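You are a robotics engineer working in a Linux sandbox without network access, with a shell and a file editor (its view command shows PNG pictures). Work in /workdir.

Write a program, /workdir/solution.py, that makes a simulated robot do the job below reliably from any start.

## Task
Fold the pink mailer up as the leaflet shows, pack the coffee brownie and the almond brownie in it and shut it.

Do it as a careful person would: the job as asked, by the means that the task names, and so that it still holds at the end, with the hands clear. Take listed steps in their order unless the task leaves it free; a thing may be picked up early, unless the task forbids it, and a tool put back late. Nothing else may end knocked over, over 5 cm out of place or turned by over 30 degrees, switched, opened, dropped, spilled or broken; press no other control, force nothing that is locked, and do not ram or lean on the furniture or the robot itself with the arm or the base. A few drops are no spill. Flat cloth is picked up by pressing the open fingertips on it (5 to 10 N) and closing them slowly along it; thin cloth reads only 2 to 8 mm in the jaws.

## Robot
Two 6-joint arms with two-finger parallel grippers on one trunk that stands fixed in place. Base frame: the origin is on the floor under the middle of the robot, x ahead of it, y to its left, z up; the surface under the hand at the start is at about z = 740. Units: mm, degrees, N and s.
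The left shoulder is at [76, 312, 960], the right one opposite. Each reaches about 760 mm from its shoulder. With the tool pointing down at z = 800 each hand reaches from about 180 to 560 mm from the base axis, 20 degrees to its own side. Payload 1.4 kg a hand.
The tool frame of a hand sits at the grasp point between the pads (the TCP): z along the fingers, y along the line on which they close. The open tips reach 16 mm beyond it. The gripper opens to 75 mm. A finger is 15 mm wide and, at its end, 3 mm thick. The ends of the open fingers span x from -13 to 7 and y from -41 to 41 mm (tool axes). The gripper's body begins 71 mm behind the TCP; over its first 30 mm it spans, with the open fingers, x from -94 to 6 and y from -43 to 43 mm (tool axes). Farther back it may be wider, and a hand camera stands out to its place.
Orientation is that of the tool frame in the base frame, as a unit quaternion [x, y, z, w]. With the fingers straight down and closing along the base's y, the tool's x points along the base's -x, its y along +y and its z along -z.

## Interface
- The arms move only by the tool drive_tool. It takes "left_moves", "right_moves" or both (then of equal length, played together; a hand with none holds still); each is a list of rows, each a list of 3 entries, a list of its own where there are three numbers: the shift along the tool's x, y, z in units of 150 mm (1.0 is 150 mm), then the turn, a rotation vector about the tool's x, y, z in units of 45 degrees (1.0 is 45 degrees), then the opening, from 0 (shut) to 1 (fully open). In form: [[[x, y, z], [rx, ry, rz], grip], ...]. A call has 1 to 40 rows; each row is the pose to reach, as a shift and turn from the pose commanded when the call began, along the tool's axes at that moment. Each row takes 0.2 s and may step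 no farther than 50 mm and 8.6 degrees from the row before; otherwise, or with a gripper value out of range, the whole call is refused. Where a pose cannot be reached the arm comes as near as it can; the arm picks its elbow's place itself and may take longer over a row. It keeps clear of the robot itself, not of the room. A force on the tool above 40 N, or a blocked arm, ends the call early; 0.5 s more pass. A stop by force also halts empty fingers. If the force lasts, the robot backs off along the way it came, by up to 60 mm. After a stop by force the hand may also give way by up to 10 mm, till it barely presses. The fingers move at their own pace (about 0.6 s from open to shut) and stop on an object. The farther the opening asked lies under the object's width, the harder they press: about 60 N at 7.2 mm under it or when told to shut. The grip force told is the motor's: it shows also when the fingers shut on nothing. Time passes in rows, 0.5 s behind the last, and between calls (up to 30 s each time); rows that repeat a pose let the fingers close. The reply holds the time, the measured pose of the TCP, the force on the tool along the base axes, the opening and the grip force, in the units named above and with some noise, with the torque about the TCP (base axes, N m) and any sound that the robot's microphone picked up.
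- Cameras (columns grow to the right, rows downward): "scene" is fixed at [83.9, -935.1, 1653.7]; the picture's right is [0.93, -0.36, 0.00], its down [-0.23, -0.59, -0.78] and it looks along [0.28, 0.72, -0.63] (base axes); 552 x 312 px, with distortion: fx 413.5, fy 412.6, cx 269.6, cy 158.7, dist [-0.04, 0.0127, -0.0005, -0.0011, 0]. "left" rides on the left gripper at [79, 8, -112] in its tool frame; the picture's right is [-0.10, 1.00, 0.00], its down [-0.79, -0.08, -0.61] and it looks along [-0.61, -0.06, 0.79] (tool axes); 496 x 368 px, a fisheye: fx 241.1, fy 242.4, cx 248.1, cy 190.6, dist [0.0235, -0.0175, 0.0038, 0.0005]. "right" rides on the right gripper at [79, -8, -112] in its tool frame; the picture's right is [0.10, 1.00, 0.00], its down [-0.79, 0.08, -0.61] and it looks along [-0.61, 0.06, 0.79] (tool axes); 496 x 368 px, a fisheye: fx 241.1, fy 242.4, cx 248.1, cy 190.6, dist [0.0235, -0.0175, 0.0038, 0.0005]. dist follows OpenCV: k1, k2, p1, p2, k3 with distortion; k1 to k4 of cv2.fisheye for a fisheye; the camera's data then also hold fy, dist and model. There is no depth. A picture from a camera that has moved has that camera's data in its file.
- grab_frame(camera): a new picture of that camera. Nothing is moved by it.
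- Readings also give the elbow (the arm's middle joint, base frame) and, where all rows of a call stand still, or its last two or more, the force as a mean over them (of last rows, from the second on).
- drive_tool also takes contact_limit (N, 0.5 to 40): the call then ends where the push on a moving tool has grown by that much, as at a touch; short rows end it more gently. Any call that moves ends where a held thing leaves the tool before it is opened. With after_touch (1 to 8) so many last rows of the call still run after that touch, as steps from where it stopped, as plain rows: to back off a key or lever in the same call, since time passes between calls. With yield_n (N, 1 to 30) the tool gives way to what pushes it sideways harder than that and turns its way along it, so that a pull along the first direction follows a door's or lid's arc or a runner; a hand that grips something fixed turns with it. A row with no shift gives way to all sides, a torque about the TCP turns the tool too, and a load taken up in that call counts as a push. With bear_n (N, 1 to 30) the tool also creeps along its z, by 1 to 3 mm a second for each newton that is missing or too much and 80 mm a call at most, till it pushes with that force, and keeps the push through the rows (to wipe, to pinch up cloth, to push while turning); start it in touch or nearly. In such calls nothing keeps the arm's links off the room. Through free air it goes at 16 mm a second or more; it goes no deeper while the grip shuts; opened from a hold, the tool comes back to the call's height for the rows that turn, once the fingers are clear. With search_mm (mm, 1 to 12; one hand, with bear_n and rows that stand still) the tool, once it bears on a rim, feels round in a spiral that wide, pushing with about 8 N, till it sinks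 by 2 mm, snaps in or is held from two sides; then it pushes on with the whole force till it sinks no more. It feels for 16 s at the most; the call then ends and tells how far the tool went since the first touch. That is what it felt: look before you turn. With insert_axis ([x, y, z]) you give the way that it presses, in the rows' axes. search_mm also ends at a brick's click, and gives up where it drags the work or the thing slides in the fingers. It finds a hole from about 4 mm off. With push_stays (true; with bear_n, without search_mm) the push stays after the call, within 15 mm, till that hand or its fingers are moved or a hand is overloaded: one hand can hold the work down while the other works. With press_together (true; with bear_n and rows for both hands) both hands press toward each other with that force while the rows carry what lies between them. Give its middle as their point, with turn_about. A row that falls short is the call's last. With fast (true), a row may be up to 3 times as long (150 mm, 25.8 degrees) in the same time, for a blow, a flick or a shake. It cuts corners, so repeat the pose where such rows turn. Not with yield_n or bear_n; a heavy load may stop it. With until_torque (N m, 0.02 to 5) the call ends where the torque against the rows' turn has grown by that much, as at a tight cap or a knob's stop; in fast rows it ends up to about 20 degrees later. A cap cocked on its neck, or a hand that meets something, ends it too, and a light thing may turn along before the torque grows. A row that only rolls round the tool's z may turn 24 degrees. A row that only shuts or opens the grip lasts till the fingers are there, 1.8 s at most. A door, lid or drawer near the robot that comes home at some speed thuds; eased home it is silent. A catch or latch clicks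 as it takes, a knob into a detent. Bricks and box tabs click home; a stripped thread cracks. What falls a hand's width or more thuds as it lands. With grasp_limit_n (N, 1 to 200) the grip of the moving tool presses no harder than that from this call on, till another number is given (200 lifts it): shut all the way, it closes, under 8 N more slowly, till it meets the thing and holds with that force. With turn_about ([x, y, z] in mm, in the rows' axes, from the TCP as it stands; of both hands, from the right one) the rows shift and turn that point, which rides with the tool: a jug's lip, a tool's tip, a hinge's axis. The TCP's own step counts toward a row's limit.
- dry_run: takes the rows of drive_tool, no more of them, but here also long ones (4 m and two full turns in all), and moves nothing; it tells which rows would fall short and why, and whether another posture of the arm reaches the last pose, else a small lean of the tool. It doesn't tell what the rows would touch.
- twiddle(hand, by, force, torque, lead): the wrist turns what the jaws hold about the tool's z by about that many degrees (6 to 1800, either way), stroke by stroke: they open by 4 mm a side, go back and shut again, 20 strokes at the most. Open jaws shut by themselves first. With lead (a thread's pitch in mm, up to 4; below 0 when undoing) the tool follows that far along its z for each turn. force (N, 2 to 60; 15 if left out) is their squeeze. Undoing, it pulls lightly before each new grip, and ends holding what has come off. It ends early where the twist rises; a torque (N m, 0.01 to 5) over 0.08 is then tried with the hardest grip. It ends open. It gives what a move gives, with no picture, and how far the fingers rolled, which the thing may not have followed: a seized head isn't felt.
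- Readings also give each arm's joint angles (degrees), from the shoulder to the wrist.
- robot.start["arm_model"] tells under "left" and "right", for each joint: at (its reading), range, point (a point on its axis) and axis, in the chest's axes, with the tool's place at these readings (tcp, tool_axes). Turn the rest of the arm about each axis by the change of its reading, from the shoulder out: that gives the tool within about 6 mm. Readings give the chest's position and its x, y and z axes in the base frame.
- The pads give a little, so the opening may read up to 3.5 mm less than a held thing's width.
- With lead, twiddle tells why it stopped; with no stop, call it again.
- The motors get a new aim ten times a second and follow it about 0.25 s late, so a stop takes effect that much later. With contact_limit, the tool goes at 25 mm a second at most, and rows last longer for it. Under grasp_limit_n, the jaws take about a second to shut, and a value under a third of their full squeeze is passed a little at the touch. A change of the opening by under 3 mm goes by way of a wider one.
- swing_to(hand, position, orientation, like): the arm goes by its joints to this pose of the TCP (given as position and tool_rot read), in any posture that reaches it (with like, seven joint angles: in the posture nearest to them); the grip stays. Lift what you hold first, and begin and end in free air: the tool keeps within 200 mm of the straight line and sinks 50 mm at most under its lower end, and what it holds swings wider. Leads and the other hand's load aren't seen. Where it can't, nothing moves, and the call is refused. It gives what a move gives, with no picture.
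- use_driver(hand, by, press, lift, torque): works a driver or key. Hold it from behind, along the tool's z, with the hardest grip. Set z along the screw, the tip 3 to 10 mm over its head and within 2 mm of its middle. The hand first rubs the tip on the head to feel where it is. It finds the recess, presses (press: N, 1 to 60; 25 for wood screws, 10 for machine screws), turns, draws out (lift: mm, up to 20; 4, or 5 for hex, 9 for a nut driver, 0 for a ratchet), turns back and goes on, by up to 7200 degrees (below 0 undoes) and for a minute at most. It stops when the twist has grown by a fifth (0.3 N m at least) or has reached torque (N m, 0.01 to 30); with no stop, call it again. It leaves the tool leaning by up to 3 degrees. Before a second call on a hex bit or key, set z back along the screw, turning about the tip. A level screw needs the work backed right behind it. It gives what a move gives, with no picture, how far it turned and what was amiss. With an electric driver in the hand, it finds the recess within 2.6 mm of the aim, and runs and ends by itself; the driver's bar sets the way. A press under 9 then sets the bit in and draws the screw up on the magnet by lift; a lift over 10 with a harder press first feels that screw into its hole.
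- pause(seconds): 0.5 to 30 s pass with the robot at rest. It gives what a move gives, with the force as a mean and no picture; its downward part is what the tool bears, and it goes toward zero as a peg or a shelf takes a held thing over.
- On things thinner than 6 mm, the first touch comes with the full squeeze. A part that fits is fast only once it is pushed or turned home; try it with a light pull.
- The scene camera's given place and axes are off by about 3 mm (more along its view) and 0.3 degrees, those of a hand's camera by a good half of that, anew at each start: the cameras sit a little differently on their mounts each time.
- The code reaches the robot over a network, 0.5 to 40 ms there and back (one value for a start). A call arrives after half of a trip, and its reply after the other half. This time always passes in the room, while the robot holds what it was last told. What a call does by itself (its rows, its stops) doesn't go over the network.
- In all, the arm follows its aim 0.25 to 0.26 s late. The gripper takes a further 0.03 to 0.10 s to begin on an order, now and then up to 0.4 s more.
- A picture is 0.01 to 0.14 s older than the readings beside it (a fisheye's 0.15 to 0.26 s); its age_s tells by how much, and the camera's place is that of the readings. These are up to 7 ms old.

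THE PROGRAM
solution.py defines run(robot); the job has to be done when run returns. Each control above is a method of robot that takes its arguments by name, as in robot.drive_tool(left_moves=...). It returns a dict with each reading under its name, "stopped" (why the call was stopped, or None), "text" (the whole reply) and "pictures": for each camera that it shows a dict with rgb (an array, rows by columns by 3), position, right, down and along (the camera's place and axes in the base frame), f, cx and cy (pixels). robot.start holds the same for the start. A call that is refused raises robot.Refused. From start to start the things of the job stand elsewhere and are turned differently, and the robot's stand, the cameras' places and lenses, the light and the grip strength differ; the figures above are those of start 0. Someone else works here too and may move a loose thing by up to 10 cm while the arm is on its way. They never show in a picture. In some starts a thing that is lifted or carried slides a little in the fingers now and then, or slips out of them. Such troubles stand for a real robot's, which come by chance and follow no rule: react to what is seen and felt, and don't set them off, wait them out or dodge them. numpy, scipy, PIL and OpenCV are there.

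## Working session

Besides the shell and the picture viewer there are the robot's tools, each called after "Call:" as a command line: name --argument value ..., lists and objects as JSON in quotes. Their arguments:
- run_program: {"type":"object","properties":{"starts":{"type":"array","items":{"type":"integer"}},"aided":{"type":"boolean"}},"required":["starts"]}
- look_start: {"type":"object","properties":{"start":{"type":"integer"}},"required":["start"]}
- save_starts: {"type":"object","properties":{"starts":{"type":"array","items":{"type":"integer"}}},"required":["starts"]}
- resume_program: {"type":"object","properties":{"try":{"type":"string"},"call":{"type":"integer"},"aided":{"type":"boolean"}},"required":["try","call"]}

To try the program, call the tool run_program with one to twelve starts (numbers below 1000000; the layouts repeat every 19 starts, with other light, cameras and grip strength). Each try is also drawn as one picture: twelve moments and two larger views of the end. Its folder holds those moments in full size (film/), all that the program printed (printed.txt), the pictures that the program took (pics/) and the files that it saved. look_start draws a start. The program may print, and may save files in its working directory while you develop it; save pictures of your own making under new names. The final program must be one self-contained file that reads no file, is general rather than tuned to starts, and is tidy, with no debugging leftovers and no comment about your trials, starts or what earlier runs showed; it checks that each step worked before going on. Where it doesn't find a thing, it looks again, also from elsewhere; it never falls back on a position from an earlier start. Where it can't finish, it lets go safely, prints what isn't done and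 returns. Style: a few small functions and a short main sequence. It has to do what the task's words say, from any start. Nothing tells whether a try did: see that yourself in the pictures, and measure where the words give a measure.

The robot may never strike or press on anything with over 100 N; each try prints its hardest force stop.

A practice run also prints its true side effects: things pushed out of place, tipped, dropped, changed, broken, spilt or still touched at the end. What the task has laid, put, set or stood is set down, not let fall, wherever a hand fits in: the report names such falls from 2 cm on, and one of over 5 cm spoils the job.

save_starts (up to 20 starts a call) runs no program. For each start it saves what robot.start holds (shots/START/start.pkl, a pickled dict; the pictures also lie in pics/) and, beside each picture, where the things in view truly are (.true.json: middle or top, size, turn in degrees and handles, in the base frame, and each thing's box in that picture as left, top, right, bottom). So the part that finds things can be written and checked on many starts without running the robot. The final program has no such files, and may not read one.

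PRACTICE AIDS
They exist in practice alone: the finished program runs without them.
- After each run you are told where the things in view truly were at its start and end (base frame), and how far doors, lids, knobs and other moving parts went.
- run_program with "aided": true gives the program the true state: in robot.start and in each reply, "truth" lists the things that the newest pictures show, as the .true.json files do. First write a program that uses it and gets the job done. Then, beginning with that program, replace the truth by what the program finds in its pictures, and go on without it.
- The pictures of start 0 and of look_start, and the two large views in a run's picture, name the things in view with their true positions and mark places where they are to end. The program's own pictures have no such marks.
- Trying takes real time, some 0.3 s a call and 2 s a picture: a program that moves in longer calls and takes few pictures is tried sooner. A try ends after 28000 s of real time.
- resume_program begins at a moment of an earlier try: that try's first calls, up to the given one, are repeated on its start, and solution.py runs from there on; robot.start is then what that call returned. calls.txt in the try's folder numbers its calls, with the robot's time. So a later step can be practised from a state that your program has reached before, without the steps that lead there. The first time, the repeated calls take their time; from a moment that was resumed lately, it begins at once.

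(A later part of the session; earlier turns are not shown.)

View /workdir/v/m.png

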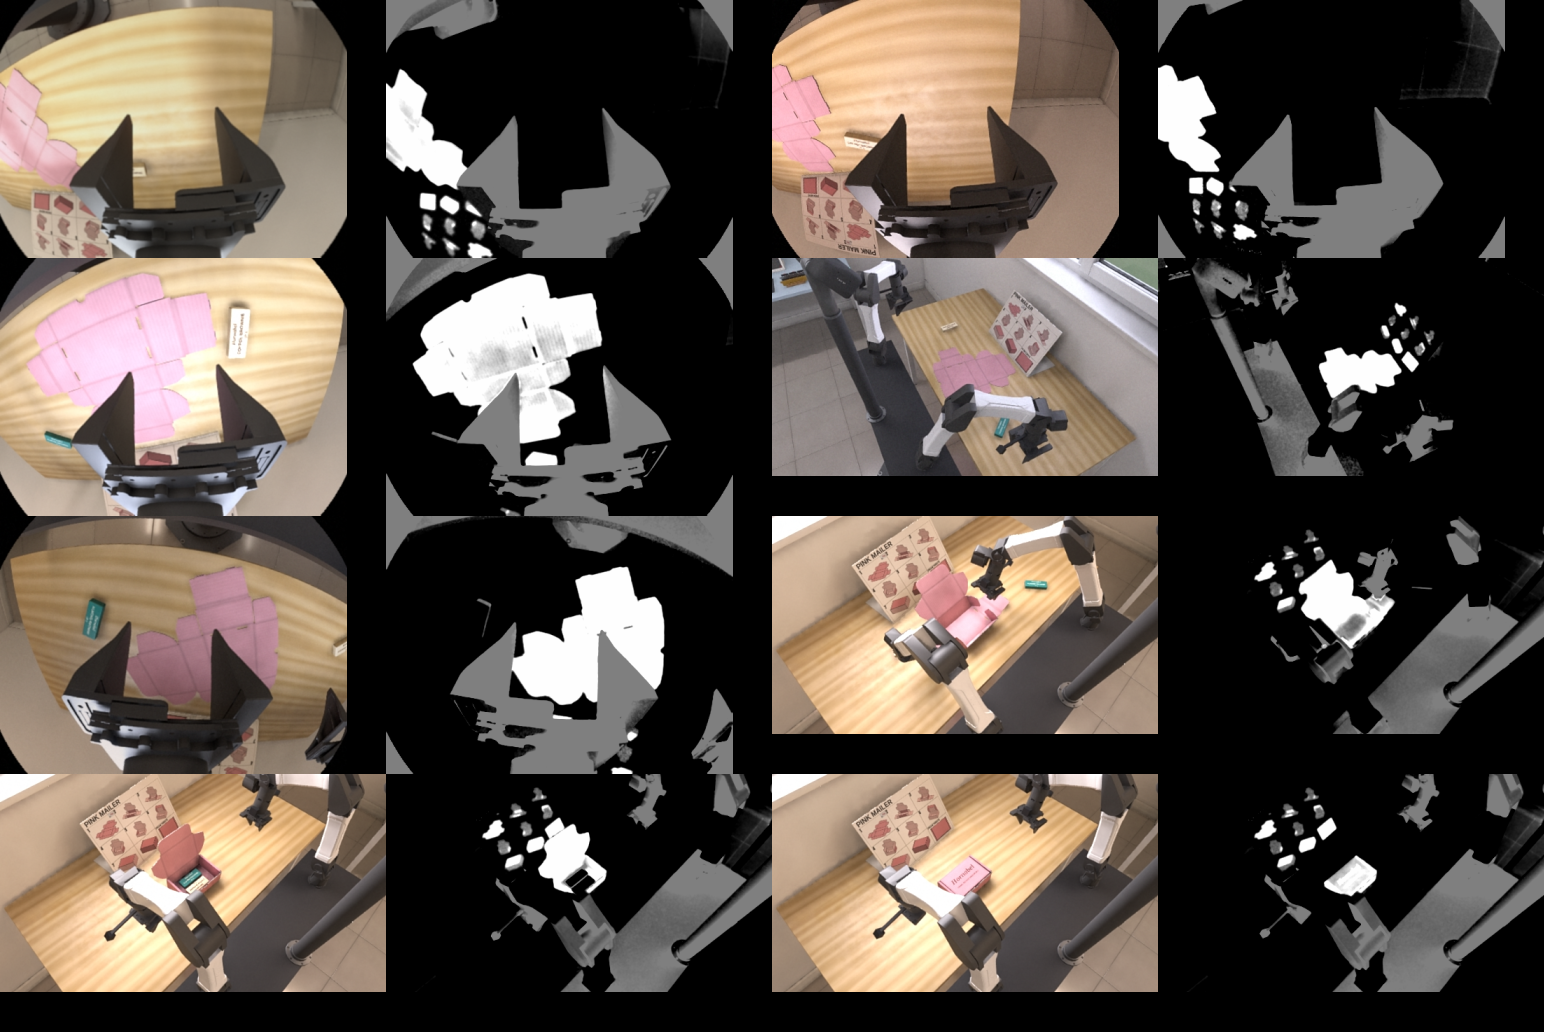

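```bash
cd /workdir; cat dev/e20.py dev/e21.py dev/e25.py; for r in 035 036; do cut -c1-210 runs/${r}*/log.txt; done; tail -22 runs/045*/log.txt | cut -c1-200; grep -n "def drive_tool" -A32 dev/sim.py | cut -c1-260
```

```text
def now(hands, arm):
    g = lambda *k: [hands.robot.fresh.get(n, {}).get('now') for n in k]; w = arm.name; s = arm.side
    a = g(w + ' outer wall', w + ' wall top', w + ' inner wall')
    log('   ', g('front wall', 'back wall', w + ' front ear', w + ' back ear'), a, 'tab', None if None in a else apply(folded(('inner', 1), dict(zip([(n, 1) for n in ('outer', 'rim', 'inner')], a))), [233.2, 0, 0])[::2], 'gap', arm.gap, hands.reply[w + '_grasp_force'], 'heel', apply(inv(hands.box) @ arm.place, HEEL) * [s, 1, 1], 'tip', apply(inv(hands.box) @ arm.place, PAD) * [s, 1, 1])
def experiment(hands):
    L, R = hands.both; arm = L; locate(hands)
    def go(gap, force, lean, limit=35, u=95.5):
        path = hands.path(arm, HEEL); hands.heard = ''
        hands.play(path.jaws(gap).to(sideways([u, -42, 66], lean, 48), push=-Z * force, pace=8).wait(3), grasp_limit_n=limit); hands.look('scene'); log(gap, force, lean, limit); now(hands, arm)
        return 'click' in hands.heard
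    hands.play(hands.path(R, HEEL).jaws(10.2, 3))
    go(16, 6, 0)
    go(6, 6, 0) or go(6, 14, 0) or go(10.2, 20, 0) or go(10.2, 27, 0) or go(6, 20, 0) or go(10.2, 27, -3) or go(6, 20, -3) or go(10.2, 27, 3) or go(6, 27, 0, 60)
    let_go(hands, L, R); park(hands, L, R); locate(hands)
    checkpoint(hands, 'box')
STEP = True
def experiment(hands):
    L, R = hands.both
    locate(hands); fold_wings(hands); checkpoint(hands, 'wings')
    t = hands.robot.truth
    if t['lid']['now'] < 30: return
    tuck_in(hands, R); hands.play(lift_off(hands, L, 40)); park(hands, L, R); locate(hands); checkpoint(hands, 'shut')
STEP = True
def experiment(hands):
    L, R = hands.both; arm = R
    leave_wing(hands, arm)
    start = pinch_tuck(hands, hands.path(arm), -16, LOWERED - 2, None).T
    hands.place(hands.path(arm).jaws(75).swing(pose([130, -10, 10]) @ start).to(pose([40, 0, 15]) @ start).to(start, pace=12), within=2.5)
    hands.play(pinch_tuck(hands, hands.path(arm), 2, LOWERED, -Z * 0.4).wait(1))
    leave_wing(hands, L); prop_lid(hands, L); locate(hands); checkpoint(hands, 'propped')
    force = np.array([0, 1.0, 1.0]) * [0, 0.3, 1.5]
    for bend in (6, 12, 18, 25, 32, 40, 50, 60, 70, 80, 90, 100, 110, 120, 132):
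        panel = on_lid(hands, 'tuck', 135, bend)
        path = pinch_tuck(hands, hands.path(arm), bend, 135, panel[:3, :3] @ force)
        hands.play(path.wait(1)); hands.look('scene')
        tip = apply(inv(hands.box) @ arm.place, [0, arm.gap / 2, 16]); P = apply(inv(on_lid(hands, 'tuck', 135)), tip) - [0, LID, 0]
        F = panel[:3, :3].T @ hands.box[:3, :3].T @ felt(arm)
        log(f'#{hands.robot.n} aim {bend} r {np.hypot(*P[1:]):.0f} at {heading(P[1:]) + 2.5:.0f} told {force[1:]} felt {F[1:]} gap {arm.gap:.0f}/{hands.reply["right_grasp_force"]:.1f}', angles(hands.robot))
        force[1:] += 0.6 * (F[1:] - force[1:])
        if np.hypot(*P[1:]) < 15 or abs(force).max() > 25: break
    checkpoint(hands, 'folded')
  #216 STOPPED stopped in row 31 (right hand): the held thing left the tool; the commanded pose is now the measured one
#218 rolled: B=89 F=92 Lbe=84 Lfe=92 Lid=-11 Rbe=90 Rfe=90 Riw=125 Row=90 Rwt=34 box=440,1,-87,0 | r tip(85,34,38) off(-5,10,14) F(-3,2,-7) g20/3N
#221 pinched: Riw=118 Rwt=61 | r tip(93,-40,71) off(-3,1,5) F(0,2,-17) g10/1N
#224 pressed: B=83 F=83 Lbe=80 Riw=104 Rwt=76 box=440,1,-87,1 | l tip(-149,-5,120) off(-1,-1,-1) F(0,0,0) g48/0N | r tip(96,-46,63) off(0,-4,-3) F(0,1,-26) g10/1N
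  #225 t=468.3 ['heard: click, click']
#226 pinched: Riw=100 Rwt=81 box=440,2,-87,0 | l tip(-149,-4,120) off(-1,-1,-1) F(0,0,0) g48/0N | r tip(93,-41,69) off(-3,1,3) F(0,1,-16) g9/22N
#228 pressed: Riw=95 Rwt=85 | l tip(-149,-4,120) off(-1,-1,-1) F(0,0,0) g48/0N | r tip(95,-46,61) off(0,-4,-5) F(1,0,-29) g10/0N
  located 440.0 2.0 -87.1 
== checkpoint sideR call 230 t=473.1
  #238 STOPPED stopped in row 31 (left hand): the held thing left the tool; the commanded pose is now the measured one
#240 rolled: Lbe=90 Lfe=90 Liw=125 Low=90 Lwt=44 Riw=93 Rwt=87 box=445,-3,-90,0 | l tip(-84,31,34) off(4,8,10) F(2,1,-5) g17/0N | r tip(99,-46,68) off(0,2,2) F(0,0,-15) g9/37N
== checkpoint rolledL call 240 t=493.2
#243 pinched: Lbe=92 Lfe=92 Liw=106 Lwt=69 | l tip(-91,-43,70) off(4,-1,4) F(0,2,-17) g13/25N | r tip(99,-46,68) off(0,2,2) F(0,0,-15) g9/37N
#245 pressed:  | l tip(-94,-48,64) off(1,-6,-2) F(0,2,-28) g12/22N | r tip(99,-46,68) off(0,2,2) F(0,0,-15) g9/37N
#247 pinched: Liw=110 | l tip(-92,-43,70) off(3,-1,4) F(0,2,-17) g11/8N | r tip(99,-46,68) off(0,2,2) F(0,0,-15) g9/38N
#249 pressed:  | l tip(-96,-48,64) off(-1,-6,-2) F(0,3,-32) g11/7N | r tip(99,-46,68) off(0,2,2) F(0,0,-14) g9/37N
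Traceback (most recent call last):
  File "solution.py", line 945, in run
    try: experiment(hands)
         ~~~~~~~~~~^^^^^^^
  File "solution.py", line 967, in experiment
    roll_side(hands, L); checkpoint(hands, 'rolledL'); need(lock_side(hands, L))
                                                       ~~~~^^^^^^^^^^^^^^^^^^^^^
  File "solution.py", line 963, in need
    if not ok: raise NotDone('step failed')
               ^^^^^^^^^^^^^^^^^^^^^^^^^^^^
<run_path>.NotDone: step failed

wall 158 sim 505.9
  located 444.9 -3.0 -90.0 B=84 Lbe=90 Lfe=90 Liw=125 Low=90 Lwt=44 Rbe=90 Rfe=90 Riw=93 Row=90 Rwt=87 box=445,-3,-90,0
16 6 0 35
    [None, 84.3, 90.8, 90.2] [90.4, 61.5, 112.2] tab [85.3  1.6] gap 14.5 1.1 heel [ 93.7 -47.4  71.2] tip [92.5 22.2 18.4]
6 6 0 35
    [None, 84.4, 89.8, 89.8] [90.3, 68.5, 111.5] tab [92.2  0.5] gap 8.7 33.2 heel [ 95.4 -47.4  70.7] tip [94.6 22.1 17.8]
6 14 0 35
    [None, 84.4, 89.9, 89.9] [90.3, 68.7, 111.3] tab [92.1  0.5] gap 8.7 33.2 heel [ 95.  -48.4  70.2] tip [94.4 21.  17.1]
10.2 20 0 35
    [None, 84.4, 90.9, 90.9] [90.5, 68.8, 109.1] tab [89.8  0.5] gap 10.4 15.3 heel [ 95.7 -49.2  68. ] tip [95.4 20.  14.6]
  #251 STOPPED stopped in row 6 (left hand): the held thing left the tool; the commanded pose is now the measured one
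10.2 27 0 35
    [None, 84.4, 91.3, 91.3] [90.5, 68.8, 107.3] tab [87.7  0.5] gap 12.1 17.9 heel [ 97.2 -51.5  64. ] tip [97.9 17.   9.8]
  #254 STOPPED stopped in row 2 (left hand): the force on the tool passed its limit at 43 N (the readings are from after the 
6 20 0 35
    [None, 84.4, 90.0, 90.0] [90.4, 70.2, 109.8] tab [92.1  0.3] gap 8.8 26.2 heel [ 94.1 -46.8  71. ] tip [94.3 23.2 18.7]
  #256 t=510.1 ['heard: click, click']
10.2 27 -3 35
    [None, 84.5, 90.0, 90.0] [90.4, 89.6, 90.8] tab [92.2 -1.9] gap 10.2 1.8 heel [ 96.3 -50.2  61.5] tip [99.7 18.4  7.5]
#259 free: Liw=90 Lwt=90 Rwt=85 box=444,-4,-91,0 | l tip(-94,-65,149) off(2,-4,-7) F(-2,-1,3) g34/0N | r tip(96,-63,162) off(1,0,3) F(-1,1,-2) g34/0N
  located 444.3 -4.3 -91.1 
== checkpoint box call 261 t=519.2
wall 64 sim 519.2
#340 52 [0.  0.5 0.4]: Tk=58 | r tip(12,-28,154) off(4,2,0) F(-1,-1,-4) g75/0N
#342 68 [0.  0.7 0.6]: Tk=72 | r tip(13,-23,142) off(3,2,2) F(-1,0,-5) g75/0N
#344 84 [0.  0.6 0.3]: Tk=90 | r tip(13,-22,126) off(3,1,-2) F(0,1,-4) g68/0N
  #345 STOPPED stopped in row 3 (right hand): the held thing left the tool; the commanded pose is now the measured one
#347 100 [0.  0.9 0.7]: Tk=100 | r tip(13,-19,122) off(3,-1,3) F(0,2,-5) g57/1N
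#349 115 [0.  1.2 0.5]: Tk=119 box=445,0,-89,0 | r tip(16,-9,118) off(4,3,1) F(-1,3,-4) g47/1N
#351 130 [ 0.   1.2 -0. ]: Tk=134 | r tip(15,-3,118) off(5,7,2) F(-1,3,-3) g36/1N
#354 unpropped:  | l tip(-171,-30,101) off(-2,10,5) F(1,-1,-1) g0/14N | r tip(14,-6,119) off(4,4,2) F(-1,0,-2) g36/2N
#356 142: Lid=46 | l tip(-171,-36,101) off(-2,4,5) F(2,0,-2) g0/14N | r tip(14,-13,110) off(4,3,5) F(-1,0,-3) g36/3N
#358 150: Lid=54 | r tip(14,-19,100) off(4,3,6) F(-1,1,-4) g36/3N
#360 156: Lid=59 | r tip(14,-23,92) off(4,2,7) F(-1,2,-5) g36/3N
#362 161: Lid=65 Tk=132 | r tip(14,-26,84) off(4,1,6) F(-2,3,-5) g37/2N
#364 162: Tk=121 box=446,2,-89,0 | r tip(11,-29,87) off(4,4,6) F(-1,1,-6) g40/3N
#366 164: Lid=67 Tk=99 box=447,2,-89,0 | r tip(10,-34,88) off(0,7,5) F(0,-1,-5) g54/1N
#368 170:  | r tip(10,-39,87) off(0,13,9) F(-1,-1,-6) g70/1N
#370 177: Lid=80 RLw=89 Tk=96 | r tip(11,-42,78) off(1,10,5) F(-1,-1,-5) g70/1N
#372 183: Lid=88 Tk=91 | r tip(11,-43,70) off(1,10,4) F(-1,-1,-5) g70/0N
#374 pressed: Lid=91 Tk=88 | r tip(11,-43,66) off(1,10,1) F(0,-1,-7) g70/0N
#376 lid free:  | r tip(6,-45,133) off(-4,8,7) F(0,-1,-2) g70/0N
  located 446.6 1.9 -89.3 
== checkpoint shut call 379 t=667.0
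wall 172 sim 667.0
133:    def drive_tool(s,left_moves=None,right_moves=None,grasp_limit_n=None,**o):
134-        moves={a:v for a,v in(('left',left_moves),('right',right_moves)) if v}; first=dict(s.command); stopped=None; far=False
135-        for a in moves:
136-            if grasp_limit_n: s.limit[a]=min(60,grasp_limit_n)
137-        for i in range(len(next(iter(moves.values())))):
138-            goal={}
139-            for a in moves:
140-                p,w,s.grip[a]=moves[a][i]; s.command[a]=first[a]@pose(np.array(p)*150,turn(np.array(w)*45)); goal[a]=np.clip(s.kin[a].inverse(s.command[a]),LOW-3,HIGH+3)
141-            stopped=s.run(0.2,goal,moves)
142-            if s.every and i%s.every==0: s.snap()
143-            if stopped:
144-                for a in s.j: s.target[a]=np.degrees(s.d.qpos[s.j[a]])-s.off[a]; s.command[a]=s.kin[a].forward(s.target[a])
145-                break
146-        s.run(0.4); return s.reply(stopped)
147-    every=0
148-    def swing_to(s,hand,position,orientation):
149-        s.command[hand]=pose(position,Rotation.from_quat(orientation).as_matrix()); s.run(0.4,{hand:s.kin[hand].inverse(s.command[hand])}); return s.reply()
150-    def pause(s,seconds): s.run(seconds); return s.reply()
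151-    def truth(s):
152-        B=s.box(); A=s.angles(); out=[dict(name='pink mailer',centre=B[:3,3].round().tolist(),yaw=round(heading(B[:3,0]),1),tilt=round(np.degrees(np.arccos(min(1,B[2,2])))))]
153-        for n in HINGES:
154-            T=B@folded(n,A); o=np.array(PANELS[n][3]); out.append(dict(name='pink mailer '+NAME[n],now=A[n],centre=apply(T,np.r_[(o.min(0)+o.max(0))/2,0]).tolist(),pivot=apply(T,np.r_[PANELS[n][1],0]).tolist(),axis=(T[:3,:3]@PANELS[n][2]).tolist()))
155-        for i,n in enumerate(('coffee brownie','almond brownie')):
156-            b=s.d.body(f'b{i}'); out.append(dict(name=n,centre=(b.xpos*1e3).tolist(),yaw=heading(b.xmat.reshape(3,3)[:,0]),tilt=np.degrees(np.arccos(min(1,b.xmat[8])))))
157-        return out
158-    def grab_frame(s,camera): r=s.reply(); r['truth']=s.truth(); r['pictures']={camera:dict(rgb=np.zeros((2,2,3),np.uint8),f=1,cx=0,cy=0,right=X,down=Y,along=Z,position=[0,0,0])}; return r
159-    def snap(s,label=''): s.film.append((label,s.d.qpos.copy()))
160-    def render(s,qpos=None,eye=(500,-420,380),at=(0,0,45),size=(330,250),span=430,frame=None):
161-        d=mujoco.MjData(s.m); d.qpos[:]=s.d.qpos if qpos is None else qpos; mujoco.mj_kinematics(s.m,d)
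162-        B=frame if frame is not None else pose(d.qpos[:3]*1e3,turn(Z*heading(d.xmat[s.m.body('floor').id].reshape(3,3)[:,0]))); e,a=apply(B,eye),apply(B,at); z=unit(a-e); x=unit(np.cross(z,Z)); y=np.cross(z,x); w,h=size
163-        u,v=np.meshgrid(np.arange(w)-w/2,np.arange(h)-h/2); V=z*(np.linalg.norm(a-e)*w/span)+u[...,None]*x+v[...,None]*y; V=(V/np.linalg.norm(V,axis=2,keepdims=True)).reshape(-1,3)
164-        g=np.zeros(len(V),np.int32); D=np.zeros(len(V)); N=np.zeros(len(V)*3); groups=s.m.geom_group.copy()
165-        for i in range(s.m.ngeom):
```

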